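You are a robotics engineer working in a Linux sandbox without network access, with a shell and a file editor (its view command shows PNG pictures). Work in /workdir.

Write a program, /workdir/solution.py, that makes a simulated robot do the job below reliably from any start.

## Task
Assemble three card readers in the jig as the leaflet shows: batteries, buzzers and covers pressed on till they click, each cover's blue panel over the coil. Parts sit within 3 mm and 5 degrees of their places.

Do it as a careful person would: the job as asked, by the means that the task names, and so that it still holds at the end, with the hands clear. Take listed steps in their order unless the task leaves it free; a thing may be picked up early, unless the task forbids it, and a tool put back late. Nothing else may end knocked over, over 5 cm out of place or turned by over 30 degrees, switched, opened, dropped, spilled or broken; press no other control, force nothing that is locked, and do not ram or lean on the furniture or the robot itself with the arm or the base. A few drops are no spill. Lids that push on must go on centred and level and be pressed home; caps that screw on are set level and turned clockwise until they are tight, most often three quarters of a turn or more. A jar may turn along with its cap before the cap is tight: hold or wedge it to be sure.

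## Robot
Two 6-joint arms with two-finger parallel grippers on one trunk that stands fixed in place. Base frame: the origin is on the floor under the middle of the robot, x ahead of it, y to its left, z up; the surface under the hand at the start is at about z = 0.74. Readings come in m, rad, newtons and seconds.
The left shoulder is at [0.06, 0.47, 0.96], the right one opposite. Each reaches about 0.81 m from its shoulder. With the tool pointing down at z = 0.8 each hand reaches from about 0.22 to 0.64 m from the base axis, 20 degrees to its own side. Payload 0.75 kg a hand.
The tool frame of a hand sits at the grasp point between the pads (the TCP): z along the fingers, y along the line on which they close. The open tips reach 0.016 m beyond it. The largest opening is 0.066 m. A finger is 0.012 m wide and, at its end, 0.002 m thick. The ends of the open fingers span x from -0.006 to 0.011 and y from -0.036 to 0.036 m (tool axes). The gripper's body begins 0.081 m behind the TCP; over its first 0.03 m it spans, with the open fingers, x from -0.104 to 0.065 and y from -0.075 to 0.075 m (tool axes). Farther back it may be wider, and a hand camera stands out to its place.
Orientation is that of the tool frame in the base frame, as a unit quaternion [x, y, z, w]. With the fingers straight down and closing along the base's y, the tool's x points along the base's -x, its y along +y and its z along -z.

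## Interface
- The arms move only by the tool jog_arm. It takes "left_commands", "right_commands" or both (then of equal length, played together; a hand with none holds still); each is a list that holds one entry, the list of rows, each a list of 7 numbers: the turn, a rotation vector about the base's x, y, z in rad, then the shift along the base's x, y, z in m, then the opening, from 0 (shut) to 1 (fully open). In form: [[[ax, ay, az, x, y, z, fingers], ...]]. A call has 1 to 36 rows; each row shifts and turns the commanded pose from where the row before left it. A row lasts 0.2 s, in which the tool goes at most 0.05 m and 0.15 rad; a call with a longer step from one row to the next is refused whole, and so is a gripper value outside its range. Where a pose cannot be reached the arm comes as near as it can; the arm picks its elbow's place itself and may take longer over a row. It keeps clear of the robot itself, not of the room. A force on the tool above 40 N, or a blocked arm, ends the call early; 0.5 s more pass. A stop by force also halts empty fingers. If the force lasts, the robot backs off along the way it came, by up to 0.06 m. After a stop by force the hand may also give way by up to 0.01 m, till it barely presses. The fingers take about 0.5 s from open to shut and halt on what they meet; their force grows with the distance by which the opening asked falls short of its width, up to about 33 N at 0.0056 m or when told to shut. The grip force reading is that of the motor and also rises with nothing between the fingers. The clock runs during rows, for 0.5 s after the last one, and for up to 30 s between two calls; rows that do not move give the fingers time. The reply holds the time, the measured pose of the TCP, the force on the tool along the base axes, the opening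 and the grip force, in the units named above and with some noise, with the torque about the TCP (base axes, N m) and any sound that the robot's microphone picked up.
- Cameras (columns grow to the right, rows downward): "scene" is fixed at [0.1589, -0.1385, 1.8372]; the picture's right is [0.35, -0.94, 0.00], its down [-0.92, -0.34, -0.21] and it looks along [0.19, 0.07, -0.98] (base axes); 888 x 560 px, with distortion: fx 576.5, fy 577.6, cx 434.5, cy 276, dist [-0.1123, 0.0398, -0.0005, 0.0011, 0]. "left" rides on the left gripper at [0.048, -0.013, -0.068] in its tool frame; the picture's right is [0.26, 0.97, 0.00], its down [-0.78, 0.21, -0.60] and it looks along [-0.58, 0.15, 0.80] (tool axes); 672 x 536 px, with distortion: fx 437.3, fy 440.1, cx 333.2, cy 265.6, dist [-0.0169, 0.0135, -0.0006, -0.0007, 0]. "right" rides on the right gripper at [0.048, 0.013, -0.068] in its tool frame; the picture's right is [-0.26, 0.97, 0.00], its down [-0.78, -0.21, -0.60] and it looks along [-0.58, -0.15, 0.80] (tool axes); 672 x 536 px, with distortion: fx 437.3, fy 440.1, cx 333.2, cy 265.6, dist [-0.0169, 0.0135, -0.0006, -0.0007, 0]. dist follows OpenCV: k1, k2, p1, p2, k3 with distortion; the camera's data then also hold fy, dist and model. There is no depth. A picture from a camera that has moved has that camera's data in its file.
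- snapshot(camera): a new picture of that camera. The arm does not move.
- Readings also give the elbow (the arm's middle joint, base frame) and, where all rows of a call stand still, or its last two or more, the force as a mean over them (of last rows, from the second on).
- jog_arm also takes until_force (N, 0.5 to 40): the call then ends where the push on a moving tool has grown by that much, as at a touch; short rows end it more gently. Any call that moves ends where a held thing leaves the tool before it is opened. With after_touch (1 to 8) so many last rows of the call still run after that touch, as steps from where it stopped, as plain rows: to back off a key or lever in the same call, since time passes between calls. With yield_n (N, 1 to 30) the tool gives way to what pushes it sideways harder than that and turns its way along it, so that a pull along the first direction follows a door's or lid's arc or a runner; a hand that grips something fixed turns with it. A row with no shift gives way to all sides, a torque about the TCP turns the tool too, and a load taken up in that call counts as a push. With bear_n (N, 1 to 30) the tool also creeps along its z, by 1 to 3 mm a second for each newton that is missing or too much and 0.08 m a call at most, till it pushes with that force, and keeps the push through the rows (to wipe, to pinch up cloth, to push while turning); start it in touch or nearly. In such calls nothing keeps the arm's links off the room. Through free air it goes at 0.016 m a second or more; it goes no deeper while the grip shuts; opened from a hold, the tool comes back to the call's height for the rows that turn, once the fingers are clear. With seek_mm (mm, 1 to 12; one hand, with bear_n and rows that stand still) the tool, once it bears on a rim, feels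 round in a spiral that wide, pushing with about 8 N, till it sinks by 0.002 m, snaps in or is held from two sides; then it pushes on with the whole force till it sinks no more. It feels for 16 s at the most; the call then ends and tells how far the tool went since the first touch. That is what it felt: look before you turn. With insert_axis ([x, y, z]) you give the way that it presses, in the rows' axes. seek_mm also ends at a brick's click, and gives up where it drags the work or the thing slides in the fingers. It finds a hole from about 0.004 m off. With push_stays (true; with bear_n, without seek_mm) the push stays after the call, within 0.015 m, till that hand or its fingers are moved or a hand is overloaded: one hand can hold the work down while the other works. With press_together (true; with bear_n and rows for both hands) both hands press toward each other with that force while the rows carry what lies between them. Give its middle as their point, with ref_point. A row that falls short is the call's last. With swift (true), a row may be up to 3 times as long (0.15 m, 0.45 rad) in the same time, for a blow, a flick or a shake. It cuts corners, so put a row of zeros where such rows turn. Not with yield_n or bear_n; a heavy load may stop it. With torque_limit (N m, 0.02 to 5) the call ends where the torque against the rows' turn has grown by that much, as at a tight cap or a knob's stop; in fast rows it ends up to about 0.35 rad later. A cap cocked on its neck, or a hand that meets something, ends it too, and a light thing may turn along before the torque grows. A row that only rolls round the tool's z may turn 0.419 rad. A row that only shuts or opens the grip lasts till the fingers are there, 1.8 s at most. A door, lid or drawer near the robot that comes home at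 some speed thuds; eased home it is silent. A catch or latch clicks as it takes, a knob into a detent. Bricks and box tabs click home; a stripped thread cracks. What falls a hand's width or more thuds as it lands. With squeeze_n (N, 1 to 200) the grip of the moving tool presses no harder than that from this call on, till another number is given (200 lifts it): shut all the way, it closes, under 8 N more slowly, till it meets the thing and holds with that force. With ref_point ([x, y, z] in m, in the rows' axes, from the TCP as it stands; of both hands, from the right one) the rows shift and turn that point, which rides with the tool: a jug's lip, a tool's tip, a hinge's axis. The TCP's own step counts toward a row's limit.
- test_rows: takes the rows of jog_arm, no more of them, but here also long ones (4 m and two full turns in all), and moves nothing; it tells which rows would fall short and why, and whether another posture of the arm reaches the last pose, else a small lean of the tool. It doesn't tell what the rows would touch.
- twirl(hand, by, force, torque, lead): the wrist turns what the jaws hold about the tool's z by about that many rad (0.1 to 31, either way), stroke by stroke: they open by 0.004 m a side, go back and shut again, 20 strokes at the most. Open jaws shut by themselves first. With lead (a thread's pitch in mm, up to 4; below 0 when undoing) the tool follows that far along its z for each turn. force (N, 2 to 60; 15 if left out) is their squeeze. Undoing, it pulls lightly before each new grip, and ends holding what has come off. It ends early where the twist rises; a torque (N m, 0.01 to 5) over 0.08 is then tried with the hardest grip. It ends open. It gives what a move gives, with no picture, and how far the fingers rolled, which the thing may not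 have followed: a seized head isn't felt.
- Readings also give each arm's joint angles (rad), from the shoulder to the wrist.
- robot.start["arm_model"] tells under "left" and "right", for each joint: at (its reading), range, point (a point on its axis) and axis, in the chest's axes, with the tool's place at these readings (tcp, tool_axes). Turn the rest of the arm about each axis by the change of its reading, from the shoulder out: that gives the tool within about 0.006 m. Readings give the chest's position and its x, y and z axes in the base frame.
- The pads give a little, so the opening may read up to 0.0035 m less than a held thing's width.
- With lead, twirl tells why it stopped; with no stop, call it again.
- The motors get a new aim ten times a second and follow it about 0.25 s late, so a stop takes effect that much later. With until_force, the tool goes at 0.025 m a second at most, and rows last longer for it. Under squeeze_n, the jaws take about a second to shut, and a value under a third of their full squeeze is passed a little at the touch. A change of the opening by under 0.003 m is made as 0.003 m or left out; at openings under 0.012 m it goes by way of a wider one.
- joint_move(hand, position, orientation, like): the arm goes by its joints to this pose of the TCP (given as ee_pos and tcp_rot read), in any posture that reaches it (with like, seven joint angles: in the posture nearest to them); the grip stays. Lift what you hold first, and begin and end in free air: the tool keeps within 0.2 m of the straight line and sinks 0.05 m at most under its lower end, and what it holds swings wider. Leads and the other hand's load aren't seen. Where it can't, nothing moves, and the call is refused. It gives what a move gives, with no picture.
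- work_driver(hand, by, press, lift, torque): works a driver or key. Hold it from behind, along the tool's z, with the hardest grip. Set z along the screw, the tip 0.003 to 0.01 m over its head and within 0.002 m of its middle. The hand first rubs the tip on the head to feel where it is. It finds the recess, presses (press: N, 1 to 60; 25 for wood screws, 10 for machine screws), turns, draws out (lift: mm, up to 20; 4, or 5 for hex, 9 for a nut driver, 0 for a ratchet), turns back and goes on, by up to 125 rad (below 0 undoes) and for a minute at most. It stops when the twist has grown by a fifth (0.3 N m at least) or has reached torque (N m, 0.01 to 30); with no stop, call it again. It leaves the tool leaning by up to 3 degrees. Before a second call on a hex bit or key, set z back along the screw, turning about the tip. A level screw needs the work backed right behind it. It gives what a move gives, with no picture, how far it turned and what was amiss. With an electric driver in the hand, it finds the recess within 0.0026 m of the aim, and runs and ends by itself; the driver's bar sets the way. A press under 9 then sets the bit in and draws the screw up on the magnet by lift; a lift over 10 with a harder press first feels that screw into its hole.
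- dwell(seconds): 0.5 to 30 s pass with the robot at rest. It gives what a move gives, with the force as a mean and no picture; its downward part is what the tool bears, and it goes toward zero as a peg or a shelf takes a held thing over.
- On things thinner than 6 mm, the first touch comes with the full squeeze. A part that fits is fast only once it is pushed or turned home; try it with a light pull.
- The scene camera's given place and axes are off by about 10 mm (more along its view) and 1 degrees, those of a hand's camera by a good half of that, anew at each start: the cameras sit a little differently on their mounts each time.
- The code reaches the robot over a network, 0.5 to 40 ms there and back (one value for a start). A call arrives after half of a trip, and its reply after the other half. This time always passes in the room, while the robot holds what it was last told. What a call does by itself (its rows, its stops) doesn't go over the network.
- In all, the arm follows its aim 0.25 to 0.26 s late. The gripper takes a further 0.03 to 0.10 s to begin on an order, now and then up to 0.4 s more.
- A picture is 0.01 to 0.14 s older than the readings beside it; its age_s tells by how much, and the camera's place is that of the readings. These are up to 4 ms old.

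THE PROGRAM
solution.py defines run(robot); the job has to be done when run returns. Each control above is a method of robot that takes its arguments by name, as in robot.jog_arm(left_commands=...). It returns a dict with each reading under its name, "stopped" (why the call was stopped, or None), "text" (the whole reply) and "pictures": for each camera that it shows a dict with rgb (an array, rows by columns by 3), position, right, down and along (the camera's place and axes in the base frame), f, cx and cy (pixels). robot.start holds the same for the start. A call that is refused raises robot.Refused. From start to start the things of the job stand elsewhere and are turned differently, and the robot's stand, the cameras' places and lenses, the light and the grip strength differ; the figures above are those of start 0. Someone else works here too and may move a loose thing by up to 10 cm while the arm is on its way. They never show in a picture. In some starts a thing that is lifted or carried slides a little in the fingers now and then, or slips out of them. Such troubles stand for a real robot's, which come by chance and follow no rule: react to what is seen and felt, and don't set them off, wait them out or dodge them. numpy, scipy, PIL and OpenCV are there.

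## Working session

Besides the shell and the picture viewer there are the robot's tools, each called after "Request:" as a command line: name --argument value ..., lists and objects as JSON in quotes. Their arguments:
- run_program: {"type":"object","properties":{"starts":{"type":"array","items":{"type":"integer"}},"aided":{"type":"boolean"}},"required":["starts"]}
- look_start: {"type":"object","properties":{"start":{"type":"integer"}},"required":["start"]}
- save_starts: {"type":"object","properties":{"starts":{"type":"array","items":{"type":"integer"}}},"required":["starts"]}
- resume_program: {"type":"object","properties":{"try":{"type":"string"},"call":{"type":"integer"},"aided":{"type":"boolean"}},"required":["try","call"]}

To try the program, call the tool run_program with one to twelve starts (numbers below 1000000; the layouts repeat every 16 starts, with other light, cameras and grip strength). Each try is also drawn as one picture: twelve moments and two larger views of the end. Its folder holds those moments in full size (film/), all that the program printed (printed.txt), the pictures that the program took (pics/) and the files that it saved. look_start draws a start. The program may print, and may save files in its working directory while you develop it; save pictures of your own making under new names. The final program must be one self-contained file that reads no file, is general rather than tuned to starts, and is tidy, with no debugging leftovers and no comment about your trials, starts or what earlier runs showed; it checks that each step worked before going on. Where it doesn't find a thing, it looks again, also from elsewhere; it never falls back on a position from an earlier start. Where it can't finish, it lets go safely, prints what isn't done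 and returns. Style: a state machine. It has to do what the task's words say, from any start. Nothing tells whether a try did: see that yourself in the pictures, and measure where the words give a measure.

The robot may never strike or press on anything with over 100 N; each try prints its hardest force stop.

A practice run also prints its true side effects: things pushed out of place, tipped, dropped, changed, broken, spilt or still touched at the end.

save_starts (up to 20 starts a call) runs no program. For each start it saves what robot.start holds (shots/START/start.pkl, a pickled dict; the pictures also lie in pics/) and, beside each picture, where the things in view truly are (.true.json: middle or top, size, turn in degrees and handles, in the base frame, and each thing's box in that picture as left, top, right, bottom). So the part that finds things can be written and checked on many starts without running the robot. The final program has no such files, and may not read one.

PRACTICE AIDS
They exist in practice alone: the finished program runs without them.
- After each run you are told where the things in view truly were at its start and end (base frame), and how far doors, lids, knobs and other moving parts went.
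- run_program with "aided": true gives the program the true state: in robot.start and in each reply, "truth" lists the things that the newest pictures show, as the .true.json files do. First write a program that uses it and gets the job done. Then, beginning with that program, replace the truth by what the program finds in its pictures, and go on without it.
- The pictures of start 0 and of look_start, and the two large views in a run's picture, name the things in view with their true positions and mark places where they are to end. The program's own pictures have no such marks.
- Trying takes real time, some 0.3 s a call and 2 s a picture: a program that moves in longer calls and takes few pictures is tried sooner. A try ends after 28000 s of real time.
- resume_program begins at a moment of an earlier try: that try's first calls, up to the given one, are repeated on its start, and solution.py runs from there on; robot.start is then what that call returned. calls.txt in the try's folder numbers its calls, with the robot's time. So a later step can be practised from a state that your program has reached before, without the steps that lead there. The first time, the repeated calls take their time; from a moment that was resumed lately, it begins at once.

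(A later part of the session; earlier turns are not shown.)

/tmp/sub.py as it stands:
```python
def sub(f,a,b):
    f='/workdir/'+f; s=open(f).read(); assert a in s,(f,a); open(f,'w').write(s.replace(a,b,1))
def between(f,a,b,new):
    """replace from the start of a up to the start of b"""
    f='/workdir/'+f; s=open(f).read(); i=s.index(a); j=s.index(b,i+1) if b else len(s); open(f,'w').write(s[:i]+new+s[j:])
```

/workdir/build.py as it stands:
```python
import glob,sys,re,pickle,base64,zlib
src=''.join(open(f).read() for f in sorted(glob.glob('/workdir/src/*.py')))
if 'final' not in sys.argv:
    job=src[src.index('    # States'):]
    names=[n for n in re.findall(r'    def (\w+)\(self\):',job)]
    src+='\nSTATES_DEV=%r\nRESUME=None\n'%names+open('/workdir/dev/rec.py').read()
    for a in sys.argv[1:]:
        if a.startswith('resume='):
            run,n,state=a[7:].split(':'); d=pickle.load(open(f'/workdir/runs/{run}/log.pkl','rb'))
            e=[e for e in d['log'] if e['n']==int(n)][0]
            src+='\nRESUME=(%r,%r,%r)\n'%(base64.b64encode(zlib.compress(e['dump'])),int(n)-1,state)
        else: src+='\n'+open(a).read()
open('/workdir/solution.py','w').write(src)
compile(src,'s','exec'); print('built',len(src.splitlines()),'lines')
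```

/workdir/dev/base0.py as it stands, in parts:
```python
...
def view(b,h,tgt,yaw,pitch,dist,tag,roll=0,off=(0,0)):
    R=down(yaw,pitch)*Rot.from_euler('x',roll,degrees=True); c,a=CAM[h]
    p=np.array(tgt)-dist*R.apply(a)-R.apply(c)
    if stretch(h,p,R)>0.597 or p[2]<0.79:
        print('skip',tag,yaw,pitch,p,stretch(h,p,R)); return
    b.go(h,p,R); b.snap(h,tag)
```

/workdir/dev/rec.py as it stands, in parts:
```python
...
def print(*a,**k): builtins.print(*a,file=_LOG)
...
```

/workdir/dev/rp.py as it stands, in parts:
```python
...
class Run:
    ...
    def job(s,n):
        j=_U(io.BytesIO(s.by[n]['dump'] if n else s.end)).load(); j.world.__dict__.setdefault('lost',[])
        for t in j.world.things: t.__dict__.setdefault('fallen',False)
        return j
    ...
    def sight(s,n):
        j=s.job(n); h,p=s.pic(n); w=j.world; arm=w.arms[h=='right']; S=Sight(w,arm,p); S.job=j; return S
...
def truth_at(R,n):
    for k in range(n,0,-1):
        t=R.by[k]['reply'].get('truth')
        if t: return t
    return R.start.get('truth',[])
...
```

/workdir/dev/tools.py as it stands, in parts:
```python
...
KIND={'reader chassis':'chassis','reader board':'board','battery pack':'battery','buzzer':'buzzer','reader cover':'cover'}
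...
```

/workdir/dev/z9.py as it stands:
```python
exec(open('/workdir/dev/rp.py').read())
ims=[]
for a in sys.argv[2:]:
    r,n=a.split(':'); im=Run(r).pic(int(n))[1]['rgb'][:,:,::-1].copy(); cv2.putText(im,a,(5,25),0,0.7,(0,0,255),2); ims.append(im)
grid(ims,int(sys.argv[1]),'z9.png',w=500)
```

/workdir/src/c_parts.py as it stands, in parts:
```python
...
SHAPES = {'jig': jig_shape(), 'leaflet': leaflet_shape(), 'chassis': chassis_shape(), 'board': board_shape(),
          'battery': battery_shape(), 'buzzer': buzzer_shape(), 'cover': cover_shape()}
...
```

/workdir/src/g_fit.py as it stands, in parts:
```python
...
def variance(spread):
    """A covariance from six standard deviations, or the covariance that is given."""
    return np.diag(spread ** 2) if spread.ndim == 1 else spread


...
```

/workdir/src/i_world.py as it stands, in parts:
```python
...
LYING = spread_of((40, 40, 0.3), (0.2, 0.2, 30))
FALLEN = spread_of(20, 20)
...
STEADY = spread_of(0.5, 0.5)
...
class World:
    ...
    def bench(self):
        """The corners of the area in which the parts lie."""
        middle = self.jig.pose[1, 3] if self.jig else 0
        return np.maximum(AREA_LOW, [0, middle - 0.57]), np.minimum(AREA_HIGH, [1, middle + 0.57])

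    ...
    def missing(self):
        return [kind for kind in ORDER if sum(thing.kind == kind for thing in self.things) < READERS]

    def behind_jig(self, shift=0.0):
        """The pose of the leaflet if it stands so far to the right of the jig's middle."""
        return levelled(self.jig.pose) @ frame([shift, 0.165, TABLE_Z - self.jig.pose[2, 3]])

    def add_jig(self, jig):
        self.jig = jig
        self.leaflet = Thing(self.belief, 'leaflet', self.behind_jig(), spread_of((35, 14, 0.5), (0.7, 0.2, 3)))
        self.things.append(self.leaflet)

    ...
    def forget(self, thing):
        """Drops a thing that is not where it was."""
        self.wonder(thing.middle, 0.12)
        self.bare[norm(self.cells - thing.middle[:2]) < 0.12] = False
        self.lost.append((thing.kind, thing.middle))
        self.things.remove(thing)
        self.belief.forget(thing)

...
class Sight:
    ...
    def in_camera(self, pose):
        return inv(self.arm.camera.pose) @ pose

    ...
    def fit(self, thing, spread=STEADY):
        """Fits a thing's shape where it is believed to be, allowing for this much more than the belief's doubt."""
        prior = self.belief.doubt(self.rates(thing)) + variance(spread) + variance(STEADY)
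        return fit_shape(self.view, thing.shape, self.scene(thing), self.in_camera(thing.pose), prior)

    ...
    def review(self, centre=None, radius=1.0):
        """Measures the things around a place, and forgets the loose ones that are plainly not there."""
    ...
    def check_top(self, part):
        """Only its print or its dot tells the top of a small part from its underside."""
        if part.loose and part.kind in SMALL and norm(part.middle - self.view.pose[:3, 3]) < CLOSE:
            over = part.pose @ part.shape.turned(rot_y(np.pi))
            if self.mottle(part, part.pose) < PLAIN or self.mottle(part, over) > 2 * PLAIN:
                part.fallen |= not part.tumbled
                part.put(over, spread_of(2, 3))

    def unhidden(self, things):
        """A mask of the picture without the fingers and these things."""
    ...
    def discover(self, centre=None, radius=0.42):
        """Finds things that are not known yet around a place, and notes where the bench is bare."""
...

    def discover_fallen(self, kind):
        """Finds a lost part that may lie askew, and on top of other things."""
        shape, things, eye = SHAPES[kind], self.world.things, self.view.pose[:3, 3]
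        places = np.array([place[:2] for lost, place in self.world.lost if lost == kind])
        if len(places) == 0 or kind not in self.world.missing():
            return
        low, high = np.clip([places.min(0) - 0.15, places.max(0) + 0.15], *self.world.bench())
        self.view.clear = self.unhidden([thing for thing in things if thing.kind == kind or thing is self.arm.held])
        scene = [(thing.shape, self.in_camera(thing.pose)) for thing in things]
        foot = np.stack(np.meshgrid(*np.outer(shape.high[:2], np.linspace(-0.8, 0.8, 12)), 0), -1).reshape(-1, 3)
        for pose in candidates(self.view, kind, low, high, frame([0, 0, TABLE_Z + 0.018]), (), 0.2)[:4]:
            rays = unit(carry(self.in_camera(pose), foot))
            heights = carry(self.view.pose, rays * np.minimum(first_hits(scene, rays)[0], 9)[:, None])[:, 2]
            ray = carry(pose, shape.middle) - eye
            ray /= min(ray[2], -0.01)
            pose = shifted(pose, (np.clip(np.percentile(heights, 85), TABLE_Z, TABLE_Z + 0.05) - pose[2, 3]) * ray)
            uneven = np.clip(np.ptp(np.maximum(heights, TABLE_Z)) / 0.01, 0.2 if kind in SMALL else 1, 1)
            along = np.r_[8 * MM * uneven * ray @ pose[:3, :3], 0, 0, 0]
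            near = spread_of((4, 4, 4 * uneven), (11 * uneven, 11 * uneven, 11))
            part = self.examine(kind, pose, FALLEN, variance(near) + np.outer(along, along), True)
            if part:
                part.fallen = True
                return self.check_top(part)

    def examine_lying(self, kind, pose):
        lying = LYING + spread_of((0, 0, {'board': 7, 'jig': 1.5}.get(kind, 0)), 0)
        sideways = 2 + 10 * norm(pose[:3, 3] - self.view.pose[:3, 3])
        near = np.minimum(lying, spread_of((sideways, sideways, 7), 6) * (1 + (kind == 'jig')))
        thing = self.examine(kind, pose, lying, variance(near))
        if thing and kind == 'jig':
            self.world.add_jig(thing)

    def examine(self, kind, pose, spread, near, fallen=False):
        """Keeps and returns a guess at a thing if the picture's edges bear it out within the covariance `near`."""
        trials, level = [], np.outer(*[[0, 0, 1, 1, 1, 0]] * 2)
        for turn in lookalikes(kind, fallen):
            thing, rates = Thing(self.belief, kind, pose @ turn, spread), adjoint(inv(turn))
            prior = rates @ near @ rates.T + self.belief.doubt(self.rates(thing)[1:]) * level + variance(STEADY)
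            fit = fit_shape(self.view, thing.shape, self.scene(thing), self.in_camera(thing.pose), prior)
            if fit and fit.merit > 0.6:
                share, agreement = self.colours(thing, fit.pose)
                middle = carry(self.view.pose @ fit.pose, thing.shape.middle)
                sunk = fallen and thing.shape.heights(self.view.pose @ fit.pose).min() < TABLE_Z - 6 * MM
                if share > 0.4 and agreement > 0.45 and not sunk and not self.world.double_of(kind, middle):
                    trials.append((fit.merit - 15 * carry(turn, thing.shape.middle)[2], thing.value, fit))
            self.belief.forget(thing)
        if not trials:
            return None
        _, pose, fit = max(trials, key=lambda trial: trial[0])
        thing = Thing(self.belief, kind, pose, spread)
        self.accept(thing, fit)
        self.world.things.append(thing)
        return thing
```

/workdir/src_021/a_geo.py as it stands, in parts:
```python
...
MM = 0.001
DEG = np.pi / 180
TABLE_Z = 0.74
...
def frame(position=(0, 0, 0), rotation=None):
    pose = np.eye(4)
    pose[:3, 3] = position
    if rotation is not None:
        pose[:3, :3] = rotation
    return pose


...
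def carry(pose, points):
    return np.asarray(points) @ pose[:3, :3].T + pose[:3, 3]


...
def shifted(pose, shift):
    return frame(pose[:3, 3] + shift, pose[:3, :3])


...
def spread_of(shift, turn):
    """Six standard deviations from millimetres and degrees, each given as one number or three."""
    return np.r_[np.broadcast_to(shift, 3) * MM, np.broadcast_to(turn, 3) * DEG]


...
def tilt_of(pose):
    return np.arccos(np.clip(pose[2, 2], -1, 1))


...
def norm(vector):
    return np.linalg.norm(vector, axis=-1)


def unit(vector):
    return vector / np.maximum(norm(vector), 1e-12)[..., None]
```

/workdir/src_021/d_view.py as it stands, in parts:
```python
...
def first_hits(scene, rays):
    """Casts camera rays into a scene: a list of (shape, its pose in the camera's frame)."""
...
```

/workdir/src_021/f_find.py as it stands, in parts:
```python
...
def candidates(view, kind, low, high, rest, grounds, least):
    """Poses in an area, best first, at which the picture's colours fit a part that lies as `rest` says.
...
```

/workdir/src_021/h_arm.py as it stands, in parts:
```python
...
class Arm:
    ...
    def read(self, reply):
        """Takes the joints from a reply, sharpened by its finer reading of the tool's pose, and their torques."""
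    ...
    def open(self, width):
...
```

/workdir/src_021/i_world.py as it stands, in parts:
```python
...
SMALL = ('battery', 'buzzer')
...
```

```bash
cd /workdir; cp -r src src_022; cat > /tmp/e1.py <<'EOF'
exec(open('/workdir/dev/sub.py').read())
# discovery of fallen parts
between('src/i_world.py','    def discover_fallen(self, kind):','    def examine(self, kind','''    def discover_fallen(self, kind):
        """Finds a lost part that may lie askew, and on top of other things."""
        world, places = self.world, np.array(self.world.places_lost(kind))
        if len(places) == 0:
            return None
        low, high = np.clip([places.min(0) - 0.15, places.max(0) + 0.15], *world.bench())
        self.view.clear = self.unhidden([thing for thing in world.things
                                         if thing is self.arm.held or thing.kind == kind and kind in SMALL])
        poses = [pose for pose in candidates(self.view, kind, low, high, frame([0, 0, TABLE_Z + 0.018]), (), 0.2)]
        return next(filter(None, (self.examine_fallen(kind, pose) for pose in poses[:6])), None)

    def examine_fallen(self, kind, pose):
        """Moves a guess along the line of sight till it rests on what lies there, and examines it."""
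        shape, scene = SHAPES[kind], [(thing.shape, self.in_camera(thing.pose)) for thing in self.world.things]
        foot = np.stack(np.meshgrid(*np.outer(shape.high[:2], np.linspace(-0.8, 0.8, 12)), 0), -1).reshape(-1, 3)
        rays = unit(carry(self.in_camera(pose), foot))
        heights = carry(self.view.pose, rays * np.minimum(first_hits(scene, rays)[0], 9)[:, None])[:, 2]
        ray = carry(pose, shape.middle) - self.view.pose[:3, 3]
        ray /= min(ray[2], -0.01)
        pose = shifted(pose, (np.clip(np.percentile(heights, 85), TABLE_Z, TABLE_Z + 0.05) - pose[2, 3]) * ray)
        uneven = np.clip(np.ptp(np.maximum(heights, TABLE_Z)) / 0.01, 0.2 if kind in SMALL else 1, 1)
        along = np.r_[8 * MM * uneven * ray @ pose[:3, :3], 0, 0, 0]
        near = spread_of((4, 4, 4 * uneven), (11 * uneven, 11 * uneven, 11))
        part = self.examine(kind, pose, FALLEN, variance(near) + np.outer(along, along), True)
        if part:
            part.fallen = True
            self.check_top(part)
        return part

    def examine_lying(self, kind, pose):
        if kind in SMALL and self.world.places_lost(kind):
            self.examine_fallen(kind, pose)
            return
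        lying = LYING + spread_of((0, 0, {'board': 7, 'jig': 1.5}.get(kind, 0)), 0)
        sideways = 2 + 10 * norm(pose[:3, 3] - self.view.pose[:3, 3])
        near = np.minimum(lying, spread_of((sideways, sideways, 7), 6) * (1 + (kind == 'jig')))
        thing = self.examine(kind, pose, lying, variance(near))
        if thing and kind == 'jig':
            self.world.add_jig(thing)

''')
sub('src/i_world.py','poses = [pose for pose in candidates(self.view, kind, low, high, frame([0, 0, TABLE_Z + 0.018]), (), 0.2)]','poses = candidates(self.view, kind, low, high, frame([0, 0, TABLE_Z + 0.018]), (), 0.2)')
sub('src/i_world.py','''    def behind_jig(self''','''    def places_lost(self, kind):
        """Where the parts of a kind that are missing were last."""
        return [place[:2] for lost, place in self.lost if lost == kind and kind in self.missing()]

    def behind_jig(self''')
EOF
python3 /tmp/e1.py; python3 build.py; ./pf 022_start120 SABOTAGE 40; cat dev/rp.py | head -60
```

```text
built 2528 lines
 look #839 r: cove q1.00 s0
[#839 1093s] BRING 
bring: SABOTAGE cover row 23/28
[#841 1100s] RECOVER 
 forget cove(448,24)
 unseen #845 cove(455,-31)
 unseen #845 buzz(423,136)
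 look #845 r: leaf q1.00 s0, jig q0.68 s0, chas q0.53 s3, chas q0.74 s0, boar q0.86 s1, boar q0.74 s0, batt q0.95 s1, buzz q0.73 s0
[#845 1103s] SEARCH 
 unseen #847 cove(455,-31)
 unseen #847 chas(454,60)
 unseen #847 batt(424,72)
 unseen #847 buzz(422,48)
 look #847 r: leaf q0.86 s3, jig q0.68 s1, boar q0.67 s0, cove q0.90 s0
[#847 1109s] SEARCH 
 look #849 r: leaf q0.90 s0, jig q0.78 s2, cove q0.51 s1, chas q0.61 s0, chas q0.75 s0, boar q0.78 s0, batt q0.93 s0, batt q0.90 s0, buzz q0.78 s0, buzz q0.82 s0
[#849 1113s] SEARCH 
 look #851 r: cove q1.00 s1
[#851 1118s] SEARCH 
 look #853 r: leaf q0.95 s4, jig q0.76 s1, cove q0.52 s1, chas q0.61 s0, chas q0.73 s0, boar q0.80 s0, boar q0.85 s0, batt q0.97 s0, batt q0.94 s0, buzz q0.85 s0, buzz q0
[#853 1122s] SEARCH 
 look #855 r: cove q1.00 s0
[#855 1127s] APPROACH right cove(555,-249) pitch 5 -> spot [290.0 30.0] cost 6.0
 look #857 r: cove q1.00 s1
[#857 1135s] GRIP 
 held #870 q0.97 n534 s0 [-0.1 0.6 0.1 0.8 0.1 0.0]
 look #870 r: cove q0.97 s0
[#870 1146s] BRING 
[#871 1151s] SET_DOWN 
 held #872 q0.99 n520 s1 [0.0 -0.2 -2.5 -0.8 -0.1 -0.0]
 look #872 r: cove q0.99 s1
 look #883 r: cove q1.00 s0
[#883 1161s] PREVIEW 
 look #886 l: jig q0.76 s1, chas q0.71 s1, boar q0.84 s1, boar q0.62 s2, batt q0.66 s0, batt q1.00 s0, buzz q0.87 s0
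[#886 1172s] APPROACH left cove(290,29) pitch 0 -> nest 0 cost 0.0
 look #888 l: cove q1.00 s1
[#888 1174s] GRIP 
 held #908 q0.98 n483 s0 [0.1 -0.2 -0.3 0.5 -0.4 -0.1]
 look #908 l: cove q0.98 s0
[#908 1191s] BRING 
exec(open('/workdir/dev/tools.py').read())
import io
_G=globals()
def mmdeg(e): return np.asarray(e)*([1e3]*3+[1/DEG]*3)
_CELLS=np.dstack(np.meshgrid(*(np.arange(a,b,MAP_CELL) for a,b in zip(AREA_LOW,AREA_HIGH))))
class _U(pickle.Unpickler):
    def persistent_load(s,p):
        k,v=p
        return {'cls':lambda:_G[v],'shape':lambda:SHAPES[v],'robot':lambda:None,'planner':lambda:None,'cells':lambda:_CELLS,'unseen':lambda:np.ones(_CELLS.shape[:2])}[k]()
class Run:
    def __init__(s,name):
        s.dir=glob.glob(f'/workdir/runs/{name}')[0]; d=pickle.load(open(s.dir+'/log.pkl','rb')); s.log=d['log']; s.start=d['start']; s.end=d['end']
        s.by={e['n']:e for e in s.log}; s.snaps=[e['n'] for e in s.log if e['kind']=='snapshot']
        s.files=sorted([f for f in glob.glob(s.dir+'/pics/*.png') if int(os.path.basename(f).split('_')[0])>0],key=lambda f:int(os.path.basename(f).split('_')[0]))[-len(s.snaps):]
    def job(s,n):
        j=_U(io.BytesIO(s.by[n]['dump'] if n else s.end)).load(); j.world.__dict__.setdefault('lost',[])
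        for t in j.world.things: t.__dict__.setdefault('fallen',False)
        return j
    def pic(s,n):
        e=s.by[n]; h=e['args']['camera']; p=dict(e['reply']['pictures'][h]); p['rgb']=cv2.imread(s.files[s.snaps.index(n)])[:,:,::-1].copy(); return h,p
    def sight(s,n):
        j=s.job(n); h,p=s.pic(n); w=j.world; arm=w.arms[h=='right']; S=Sight(w,arm,p); S.job=j; return S
def overlay(S,things=None,f=1,poses=None,crop=None,flip=False):
    items=[]
    for k,th in enumerate(things or S.world.things):
        if S.shows(th):
            P=S.in_camera(th.pose) if poses is None else poses[k]
            o=Outline(S.view,[(th.shape,P)]+S.scene(th),0); px=S.view.pixels(carry(P,o.points))
            if len(px)==0: continue
            fo,no,w=o.match(S.view,P,3); ok=(np.abs(((fo-px)*no).sum(1))<1.2)&(w>0.1)
            items+=[(px[ok],(0,255,0)),(px[~ok],(0,0,255))]
    return draw(S.view,items,f,crop,flip)
def truth_at(R,n):
    for k in range(n,0,-1):
        t=R.by[k]['reply'].get('truth')
        if t: return t
    return R.start.get('truth',[])
def errs(j,T):
    out=[]
    for th in j.world.things:
        tt=[t for t in T if KIND.get(t['name'])==th.kind]
        if not tt or isinstance(th.parent,Arm): continue
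        d=[norm(np.array(t['centre'][:2])-th.pose[:2,3]) for t in tt]; t=tt[np.argmin(d)]
        if min(d)>0.03: continue
        sd=np.sqrt(np.diag(th.belief.doubt(th.links(frame(th.pose[:3,3])))))
        out.append('%s %+.0f,%+.0f,%+.1f (%.1f,%.1f)'%(th.kind[:4],*(th.pose[:2,3]-t['centre'][:2])*1e3,(th.pose[2,3]-t['foot_top_z'][0])*1e3,sd[0]*1e3,sd[1]*1e3))
    return out
def readq(r,h):
    K=KS[h]; joints=np.array(r[f'{h}_joint angles'])[JOINT_SLOTS]*JOINT_SIGNS[h]; told=toolpose(r,h); w=np.repeat([6.0,0.5],3)
    J=K.jacobian(joints)*w[:,None]; e=pose_error(K.tool(joints),told)*w
    return joints+np.linalg.solve(J.T@J+np.eye(6),J.T@e)
def motions(R):
    cmd={}; last={}; out=[]
    for e in R.log:
        a=e['args']
        if e['kind']=='joint_move':
            h=a['hand']; cmd[h]=frame(a['position'],Rotation.from_quat(a['orientation']).as_matrix()); last[h]=(KS[h].solve(cmd[h]),readq(e['reply'],h))
        elif e['kind']=='jog_arm':
            h='left' if 'left_commands' in a else 'right'; rows=np.array(a[h+'_commands'][0]); path=[]
            if h not in cmd: continue
```

```bash
cd /workdir; ./pl 022_start112 | grep -v -E '^ (line|lower|lean|open)' | grep -n -E 'SABOTAGE|visit|search' | head -40;  ./pl 022_start116 | grep -v -E '^ (line|lower|lean|open)' | grep -n -E 'SABOTAGE|visit|search' | head -30; ./pl 022_start123 | grep -v -E '^ (line|lower|lean|open)' | grep -n -E 'SABOTAGE|visit|search' | head -30
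```

```text
154:bring: SABOTAGE battery row 15/16
286:bring: SABOTAGE buzzer row 10/21
435:bring: SABOTAGE cover row 7/11
114:bring: SABOTAGE board row 17/18
178:bring: SABOTAGE battery row 18/32
237:bring: SABOTAGE buzzer row 5/6
152:bring: SABOTAGE battery row 5/6
220:bring: SABOTAGE buzzer row 4/6
```

```bash
cd /workdir; export OMP_NUM_THREADS=1 OPENBLAS_NUM_THREADS=1; cat > dev/s4.py <<'EOF'
# s4.py kind RUN first last : replays review+discover on the snapshots of a range and tells which parts of the kind are found
exec(open('/workdir/dev/rp.py').read())
kind=sys.argv[1]; R=Run(sys.argv[2])
for n in R.snaps:
    if int(sys.argv[3])<=n<=int(sys.argv[4]):
        S=R.sight(n); w=S.world; t=time.time()
        S.review(); old=set(w.things); S.discover()
        T=[np.round(np.array(t['centre'])*1e3) for t in truth_at(R,n) if KIND.get(t['name'])==kind]
        print(n,R.by[n].get('state'),'%.1fs'%(time.time()-t),'eye',np.round(S.view.pose[:3,3]*1e3),'miss',w.missing(),'new',[(t.kind,np.round(t.middle*1e3),round(tilt_of(t.pose)/DEG)) for t in w.things if t not in old])
print('truth',T)
EOF
python3 dev/s4.py cover 022_start120 845 860; ./pf 022_start116 SABOTAGE 14;  ./pf 022_start123 SABOTAGE 14; ./pl 022_start112 | grep -v -E '^ (line|lower|lean|open)' | sed -n '154,200p;286,330p' | cut -c1-150
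```

```text
845 recover 2.1s eye [428.   5. 949.] miss [] new [('cover', array([462., -25., 797.]), 1)]
847 search 1.5s eye [ 414. -262. 1086.] miss [] new [('cover', array([462., -25., 798.]), 0)]
849 search 2.3s eye [ 343. -159. 1085.] miss [] new [('cover', array([462., -25., 797.]), 0)]
851 search 0.3s eye [ 264. -347. 1033.] miss ['cover'] new []
853 search 2.3s eye [ 324.  -90. 1023.] miss [] new [('cover', array([462., -25., 797.]), 0)]
855 search 0.6s eye [ 316. -347. 1025.] miss ['cover'] new []
857 approach 0.6s eye [ 506. -259.  868.] miss ['cover'] new []
truth [array([ 559., -248.,  750.]), array([459., -29., 777.]), array([466., -25., 798.])]
 look #608 r: buzz q0.86 s0
[#608 822s] BRING 
bring: SABOTAGE buzzer row 5/6
[#610 825s] RECOVER 
 forget buzz(522,-146)
 look #615 r: leaf q0.99 s4, jig q0.78 s2, chas q0.72 s1, boar q0.89 s1, batt q0.87 s0, cove q0.99 s1, cove q0.97 s0
[#615 830s] SEARCH 
 look #617 r: jig q0.79 s1, chas q0.72 s0, chas q0.76 s1, boar q0.95 s0, boar q0.86 s0, batt q0.85 s0, batt q1.00 s0, batt q0.94 s1
[#617 836s] SEARCH 
 look #619 r: leaf q1.00 s0, jig q0.73 s2, chas q0.79 s1, chas q0.70 s0, chas q0.67 s0, boar q0.84 s1, boar q0.91 s0, boar q0.77 s0, batt q1.00 s0, batt q0.97 s0, batt q0
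[#619 840s] SEARCH 
 look #621 r: jig q0.77 s1, batt q1.00 s0
[#621 847s] SEARCH 
 look #623 r: leaf q1.00 s0, jig q0.84 s1, chas q0.73 s0, chas q0.67 s0, chas q0.78 s0, boar q0.95 s0, boar q0.80 s0, boar q0.91 s0, batt q1.00 s0, batt q0.98 s0, batt q0
 look #595 r: buzz q0.87 s1, jig q0.71 s1, batt q0.96 s0
[#595 787s] BRING 
bring: SABOTAGE buzzer row 4/6
[#597 790s] RECOVER 
 forget buzz(525,-152)
 look #602 r: jig q0.84 s1, chas q0.70 s3, chas q0.74 s1, boar q0.91 s1, boar q0.90 s2, batt q1.00 s0, batt q0.94 s0, cove q0.99 s1, cove q0.93 s0, cove q0.91 s0, buzz q0
[#602 794s] SEARCH 
 look #604 r: leaf q1.00 s0, jig q0.81 s1, chas q0.71 s0, chas q0.65 s0, boar q0.96 s1, boar q0.82 s0, batt q1.00 s0, batt q1.00 s0, buzz q1.00 s0
[#604 801s] SEARCH 
 look #607 l: 
[#607 810s] SEARCH 
 look #609 l: 
[#609 812s] SEARCH 
 look #612 r: leaf q1.00 s0, jig q0.83 s1, chas q0.77 s0, chas q0.73 s1, chas q0.81 s0, boar q0.98 s0, boar q0.85 s1, boar q0.88 s0, batt q0.97 s0, batt q0.97 s0, batt q0
bring: SABOTAGE battery row 15/16
[#426 553s] RECOVER 
 forget batt(478,-35)
 look #431 r: jig q0.85 s0, chas q0.64 s0, chas q0.69 s1, boar q0.92 s2, boar q0.83 s0, batt q0.87 s1, cove q0.97 s1, buzz q1.00 s1
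 new batt(480,-33) batt q0.74 s4 z31 t9 FALLEN
[#431 557s] VISIT 
 forget batt(480,-33)
 look #434 l: jig q0.79 s1, chas q0.54 s0, chas q0.67 s0, boar q0.72 s2, boar q0.78 s1, batt q1.00 s0
 new batt(474,-40) batt q0.91 s33 z50 t116 FALLEN
 offset [98.7 -7.3 24.4 87.8 -87.5 -53.9]
 offset [7.9 -5.9 24.4 87.9 -87.3 -53.8]
[#434 570s] APPROACH left batt(474,-40) pitch -35 -> spot [320.0 30.0] cost 27.3 turn 90 rest 24
 look #436 l: jig q0.83 s0, chas q0.60 s0, chas q0.65 s1, boar q0.82 s0, batt q1.00 s0, batt q0.79 s4
[#436 578s] GRIP 
grip: the fingers did not close on the battery
[#453 593s] RECOVER 
 look #459 l: jig q0.88 s0, chas q0.66 s0, chas q0.62 s0, boar q0.74 s2, batt q1.00 s0, batt q0.75 s4, batt q0.93 s2, buzz q0.98 s0
[#459 598s] APPROACH left batt(479,-37) pitch -35 -> spot [290.0 -30.0] cost 31.0 turn 90 rest 24
 look #461 l: jig q0.80 s0, chas q0.68 s0, chas q0.66 s0, boar q0.83 s0, batt q1.00 s0, batt q0.78 s3
[#461 603s] GRIP 
grip: the fingers did not close on the battery
[#481 619s] RECOVER 
 unseen #487 buzz(331,-80)
 look #487 l: jig q0.85 s0, chas q0.68 s0, chas q0.61 s0, boar q0.75 s2, batt q1.00 s0, batt q0.79 s1, batt q0.92 s0, buzz q0.99 s0
[#487 625s] APPROACH left batt(479,-36) pitch 20 -> spot [320.0 40.0] cost 32.9 turn 90 rest 24
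 unseen #489 batt(479,-36)
 forget batt(479,-36)
 look #489 l: jig q0.91 s1, chas q0.68 s1, boar q0.71 s4, boar q0.79 s0, batt q0.92 s0
 new batt(480,-46) batt q0.66 s15 z32 t72 FALLEN
[#489 635s] VISIT 
 forget batt(480,-46)
 look #492 r: jig q0.89 s0, chas q0.50 s0, chas q0.79 s0, boar q0.86 s1, boar q0.85 s1
 new batt(477,-46) batt q0.74 s13 z43 t103 FALLEN
 offset [-103.2 5.2 16.8 -6.0 103.4 -11.5]
 offset [-12.4 3.8 16.9 -6.1 103.4 -11.3]
[#492 645s] APPROACH left batt(477,-46) pitch 20 -> spot [320.0 10.0] cost 26.6 turn 90 rest 24
 look #495 l: jig q0.88 s0, chas q0.60 s1, boar q0.78 s3, boar q0.78 s0, batt q0.92 s0, batt q0.78 s7
[#495 656s] GRIP 
 unseen #499 batt(480,-39)
grip: the battery is not under the hand
[#499 661s] RECOVER 
 unseen #505 batt(480,-39)
 forget batt(480,-39)
 look #505 l: leaf q0.60 s3, jig q0.82 s1, chas q0.76 s0, chas q0.64 s1, boar q0.77 s1, boar q0.78 s0, batt q0.90 s2, cove q0.99 s0, cove q0.94 s0, co
 new batt(479,-35) batt q0.65 s7 z31 t15 FALLEN
[#505 666s] VISIT 
 forget batt(479,-35)
bring: SABOTAGE buzzer row 10/21
[#704 906s] RECOVER 
 forget buzz(415,-51)
 look #708 r: jig q0.71 s2, chas q0.61 s2, batt q0.95 s1, batt q0.77 s0
[#708 908s] SEARCH 
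 look #710 r: leaf q1.00 s0, jig q0.80 s1, chas q0.70 s1, chas q0.79 s0, chas q0.73 s0, boar q0.95 s0, boar q0.90 s1, boar q0.89 s0, batt q0.90 s0, ba
 new buzz(265,-120) buzz q0.80 s0 z5 t90 FALLEN
[#710 914s] VISIT 
 forget buzz(265,-120)
 look #712 r: 
[#712 921s] SEARCH 
 unseen #714 buzz(479,-147)
 unseen #714 buzz(479,-56)
 look #714 r: jig q0.74 s0, chas q0.63 s0, chas q0.72 s0, boar q0.89 s0, batt q0.91 s0, batt q0.84 s0
 new buzz(266,-120) buzz q0.98 s0 z5 t93 FALLEN
[#714 926s] VISIT 
 forget buzz(266,-120)
 look #716 r: 
[#716 933s] SEARCH 
 look #718 r: jig q0.80 s1, chas q0.72 s0, chas q0.75 s1, chas q0.76 s1, boar q0.96 s1, boar q0.85 s0, boar q0.88 s1, batt q0.97 s0, batt q1.00 s0, ba
 new buzz(266,-121) buzz q0.91 s6 z6 t90 FALLEN
[#718 940s] VISIT 
 forget buzz(266,-121)
 look #720 r: 
[#720 948s] SEARCH 
 unseen #722 batt(481,-122)
 look #722 r: jig q0.82 s1, buzz q0.72 s0, cove q0.99 s0
 new buzz(255,-119) buzz q0.94 s0 z4 t91 FALLEN
[#722 956s] VISIT 
 forget buzz(255,-119)
 look #724 r: 
 new buzz(256,-117) buzz q0.78 s7 z7 t86 FALLEN
 offset [-267.6 -16.3 -18.8 9.1 85.1 0.8]
[#724 960s] APPROACH right buzz(256,-117) pitch -40 -> nest 0 cost 1.6
 unseen #726 buzz(256,-117)
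 forget buzz(256,-117)
 look #726 r: 
[#726 969s] SEARCH 
 look #728 r: jig q0.80 s0, chas q0.70 s0, boar q0.86 s0, batt q0.95 s0, batt q1.00 s0, cove q1.00 s0
 new buzz(266,-121) buzz q0.97 s0 z4 t90 FALLEN
[#728 975s] VISIT 
 forget buzz(266,-121)
 look #730 r: 
[#730 982s] SEARCH 
 look #732 r: jig q0.79 s1, chas q0.75 s0, chas q0.73 s0, chas q0.73 s0, boar q0.94 s0, boar q0.89 s0, batt q1.00 s0, batt q0.92 s0, batt q0.94 s0, bu
```

```bash
cd /workdir; export OMP_NUM_THREADS=1 OPENBLAS_NUM_THREADS=1; cat > /tmp/e2.py <<'EOF'
exec(open('/workdir/dev/sub.py').read())
sub('src/i_world.py','''    def examine_fallen(self, kind, pose):''','''    def reconsider(self, part):
        """Finds a fallen part anew from close by, where its sides look less alike. Returns the better guess, if any."""
        guess = self.fit(part, spread_of(4, 10))
        self.world.forget(part)
        found = self.review(part.middle, 0.1).discover_fallen(part.kind)
        if guess and (found is None or guess.merit > self.fit(found).merit):
            if found:
                self.world.forget(found)
            found = self.examine(part.kind, self.view.pose @ guess.pose, FALLEN, variance(STEADY))
            if found:
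                self.check_top(found)
        return found

    def examine_fallen(self, kind, pose):''')
EOF
python3 /tmp/e2.py; python3 build.py; cat > dev/s5.py <<'EOF'
# s5.py RUN... : replays reconsider on all visit snapshots
exec(open('/workdir/dev/rp.py').read())
for a in sys.argv[1:]:
  for d in sorted(glob.glob('/workdir/runs/'+a)):
    R=Run(os.path.basename(d)); c=0
    for n in R.snaps:
        if R.by[n].get('state')=='visit' and c<7:
            c+=1; S=R.sight(n); w=S.world; p=S.job.move.part; t=time.time(); old=(np.round(p.middle*1e3),round(tilt_of(p.pose)/DEG))
            g=S.fit(p,spread_of(4,10)); f=S.reconsider(p)
            T=[t for t in truth_at(R,n) if KIND.get(t['name'])==p.kind]; T=sorted(T,key=lambda t:norm(np.array(t['centre'])-p.middle))[:1]
            print(d[-12:],n,p.kind,'old',*old,'m%.2f t%.0f'%(g.merit,tilt_of(S.view.pose@g.pose)/DEG) if g else None,'-> new',(np.round(f.middle*1e3),round(tilt_of(f.pose)/DEG),round(S.fit(f).merit,2)) if f else None,'| true',[(np.round(np.array(t['centre'])*1e3),np.round(np.array(t['foot_top_z'])*1e3)) for t in T],flush=True)
EOF
python3 dev/s5.py '022_*' 2>&1 | sed -E 's/array//g; s/\. +/ /g; s/\.,/,/g; s/np.float64//g; s/ +/ /g' | cut -c1-200
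```

```text
built 2541 lines
022_start112 434 battery old [480 -35 778.] 9 m0.71 t6 -> new (([474, -34, 787.]), 117, (0.92)) | true [(([477, -32, 776.]), ([766, 787.]))]
022_start112 492 battery old [481 -39 775.] 72 m0.42 t75 -> new (([477, -38, 781.]), 103, (0.76)) | true [(([477, -32, 776.]), ([766, 787.]))]
022_start112 508 battery old [479 -34 778.] 15 m0.98 t26 -> new (([481, -37, 776.]), 26, (0.99)) | true [(([477, -32, 776.]), ([766, 787.]))]
022_start112 546 battery old [320 37 747.] 0 m1.00 t0 -> new (([320, 38, 747.]), 0, (1.0)) | true [(([317, 42, 747.]), ([740, 755.]))]
022_start112 712 buzzer old [ 261 -114 745.] 90 m0.53 t93 -> new None | true [(([ 259, -109, 748.]), ([739, 757.]))]
022_start112 716 buzzer old [ 263 -114 745.] 93 m0.61 t93 -> new (([ 261, -114, 744.]), 93, (0.6)) | true [(([ 259, -109, 748.]), ([739, 757.]))]
022_start112 720 buzzer old [ 262 -115 746.] 90 m0.61 t93 -> new None | true [(([ 259, -109, 748.]), ([739, 757.]))]
022_start113 630 cover old [458 -58 775.] 32 m0.93 t33 -> new (([457, -58, 775.]), 33, (0.92)) | true [(([459, -62, 776.]), ([750, 801.]))]
022_start114 490 buzzer old [431 -3 743.] 1 m0.61 t1 -> new (([434, -1, 742.]), 179, (0.61)) | true [(([421, 5, 747.]), ([740, 754.]))]
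022_start114 495 buzzer old [434 -0 741.] 1 m0.76 t5 -> new (([433, -3, 743.]), 179, (0.89)) | true [(([421, 5, 747.]), ([740, 754.]))]
022_start114 533 buzzer old [316 99 746.] 91 m0.89 t92 -> new (([317, 98, 746.]), 92, (0.83)) | true [(([304, 105, 748.]), ([738, 758.]))]
022_start114 569 buzzer old [ 297 -132 743.] 2 m0.80 t1 -> new (([ 296, -130, 745.]), 1, (0.83)) | true [(([ 284, -124, 747.]), ([740, 754.]))]
022_start115 388 battery old [ 479 -165 754.] 92 m0.76 t89 -> new (([ 479, -166, 754.]), 88, (0.75)) | true [(([ 480, -159, 749.]), ([740, 758.]))]
022_start115 392 battery old [ 480 -164 754.] 92 m0.89 t92 -> new (([ 481, -165, 750.]), 92, (0.9)) | true [(([ 480, -159, 749.]), ([740, 758.]))]
022_start115 426 battery old [331 -37 751.] 80 m0.77 t90 -> new (([330, -39, 749.]), 90, (0.76)) | true [(([326, -34, 749.]), ([740, 758.]))]
022_start116 416 battery old [332 162 748.] 3 m1.00 t0 -> new (([332, 162, 747.]), 0, (1.0)) | true [(([333, 162, 747.]), ([740, 755.]))]
022_start116 477 battery old [407 27 747.] 92 m0.87 t91 -> new (([406, 28, 749.]), 91, (0.87)) | true [(([407, 28, 749.]), ([740, 758.]))]
022_start116 735 buzzer old [ 514 -134 791.] 89 m0.21 t84 -> new None | true [(([ 525, -143, 773.]), ([766, 780.]))]
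022_start116 741 buzzer old [ 512 -134 792.] 96 m0.28 t83 -> new None | true [(([ 525, -143, 773.]), ([766, 780.]))]
022_start116 745 buzzer old [525 -55 780.] 12 m0.28 t10 -> new None | true [(([527, -52, 773.]), ([766, 780.]))]
022_start117 435 battery old [479 6 776.] 9 m0.65 t5 -> new None | true [(([477, 13, 775.]), ([767, 782.]))]
022_start117 441 battery old [478 6 774.] 2 m0.67 t12 -> new (([478, 6, 775.]), 1, (0.75)) | true [(([477, 13, 775.]), ([767, 782.]))]
022_start117 645 buzzer old [303 -32 745.] 92 m0.96 t91 -> new (([304, -33, 746.]), 91, (0.94)) | true [(([304, -28, 748.]), ([737, 759.]))]
022_start117 677 buzzer old [305 131 746.] 2 m0.99 t1 -> new (([305, 131, 746.]), 1, (0.98)) | true [(([302, 135, 747.]), ([740, 754.]))]
022_start118 569 buzzer old [ 411 -255 747.] 1 m0.93 t1 -> new (([ 411, -255, 746.]), 1, (0.96)) | true [(([ 401, -260, 747.]), ([740, 754.]))]
022_start118 639 cover old [ 450 -352 760.] 22 m1.00 t24 -> new (([ 450, -352, 760.]), 24, (1.0)) | true [(([ 439, -357, 761.]), ([740, 781.]))]
022_start119 306 board old [408 -40 751.] 13 m0.88 t14 -> new (([408, -40, 752.]), 14, (0.88)) | true [(([409, -39, 752.]), ([740, 763.]))]
022_start119 512 battery old [382 -81 747.] 3 m1.00 t1 -> new (([383, -81, 747.]), 1, (1.0)) | true [(([384, -79, 747.]), ([740, 755.]))]
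022_start119 596 buzzer old [ 383 -133 747.] 1 m0.82 t2 -> new (([ 383, -133, 745.]), 2, (0.8)) | true [(([ 385, -131, 747.]), ([740, 754.]))]
022_start119 621 buzzer old [ 544 -349 746.] 90 m0.75 t91 -> new (([ 544, -348, 746.]), 91, (0.89)) | true [(([ 546, -345, 748.]), ([737, 759.]))]
022_start119 656 buzzer old [281 86 746.] 2 m0.98 t1 -> new (([281, 86, 746.]), 1, (0.98)) | true [(([282, 88, 747.]), ([740, 754.]))]
022_start120 161 board old [438 158 780.] 5 m0.74 t5 -> new (([438, 158, 778.]), 5, (0.76)) | true [(([440, 158, 779.]), ([771, 787.]))]
022_start120 341 battery old [424 -29 776.] 4 m0.83 t6 -> new (([425, -29, 776.]), 6, (0.86)) | true [(([428, -28, 778.]), ([771, 786.]))]
022_start120 605 buzzer old [ 467 -412 747.] 90 m0.98 t92 -> new (([ 467, -412, 747.]), 92, (0.98)) | true [(([ 471, -411, 748.]), ([739, 757.]))]
022_start121 168 chassis old [422 -99 764.] 16 m0.81 t16 -> new (([421, -99, 764.]), 16, (0.81)) | true [(([ 421, -103, 765.]), ([740, 789.]))]
022_start121 309 board old [ 524 -124 779.] 8 m0.83 t7 -> new (([ 524, -124, 778.]), 8, (0.84)) | true [(([ 523, -127, 778.]), ([769, 787.]))]
022_start121 438 battery old [397 -55 746.] 4 m1.00 t0 -> new (([397, -56, 747.]), 0, (1.0)) | true [(([396, -58, 747.]), ([740, 755.]))]
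022_start121 581 buzzer old [ 371 -111 743.] 179 m1.00 t178 -> new (([ 372, -111, 745.]), 178, (1.0)) | true [(([ 370, -114, 747.]), ([740, 754.]))]
022_start121 616 buzzer old [294 103 748.] 91 m0.88 t92 -> new (([294, 103, 744.]), 87, (0.96)) | true [(([293, 100, 748.]), ([739, 757.]))]
022_start121 680 buzzer old [476 42 777.] 4 m0.70 t6 -> new (([476, 42, 771.]), 174, (1.0)) | true [(([476, 38, 773.]), ([766, 780.]))]
022_start121 682 buzzer old [535 66 787.] 90 m0.40 t87 -> new None | true [(([476, 38, 773.]), ([766, 780.]))]
022_start122 353 battery old [ 465 -159 749.] 2 m0.97 t0 -> new (([ 466, -160, 747.]), 0, (0.97)) | true [(([ 466, -161, 747.]), ([740, 755.]))]
022_start122 528 buzzer old [ 382 -185 745.] 3 m0.98 t1 -> new (([ 382, -185, 745.]), 1, (0.98)) | true [(([ 381, -187, 747.]), ([740, 754.]))]
022_start123 417 battery old [ 503 -182 759.] 3 m0.81 t6 -> new (([ 503, -182, 759.]), 6, (0.76)) | true [(([ 502, -182, 759.]), ([752, 767.]))]
022_start123 714 buzzer old [ 515 -233 791.] 87 m0.26 t86 -> new None | true [(([ 526, -242, 773.]), ([766, 780.]))]
022_start123 722 buzzer old [ 585 -223 789.] 3 m0.56 t12 -> new None | true [(([ 526, -242, 773.]), ([766, 780.]))]
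022_start123 726 buzzer old [ 515 -234 789.] 87 m0.44 t103 -> new None | true [(([ 526, -242, 773.]), ([766, 780.]))]
022_start123 732 buzzer old [ 532 -143 785.] 88 m0.45 t86 -> new None | true [(([ 526, -152, 773.]), ([766, 780.]))]
022_start123 740 buzzer old [ 510 -142 794.] 99 m0.31 t91 -> new None | true [(([ 526, -152, 773.]), ([766, 780.]))]
```

```bash
cd /workdir; export OMP_NUM_THREADS=1 OPENBLAS_NUM_THREADS=1; python3 dev/z9.py 3 022_start112:434 022_start112:492 022_start112:508 022_start112:712 022_start112:716 022_start117:435
```

```text
(no output)
```

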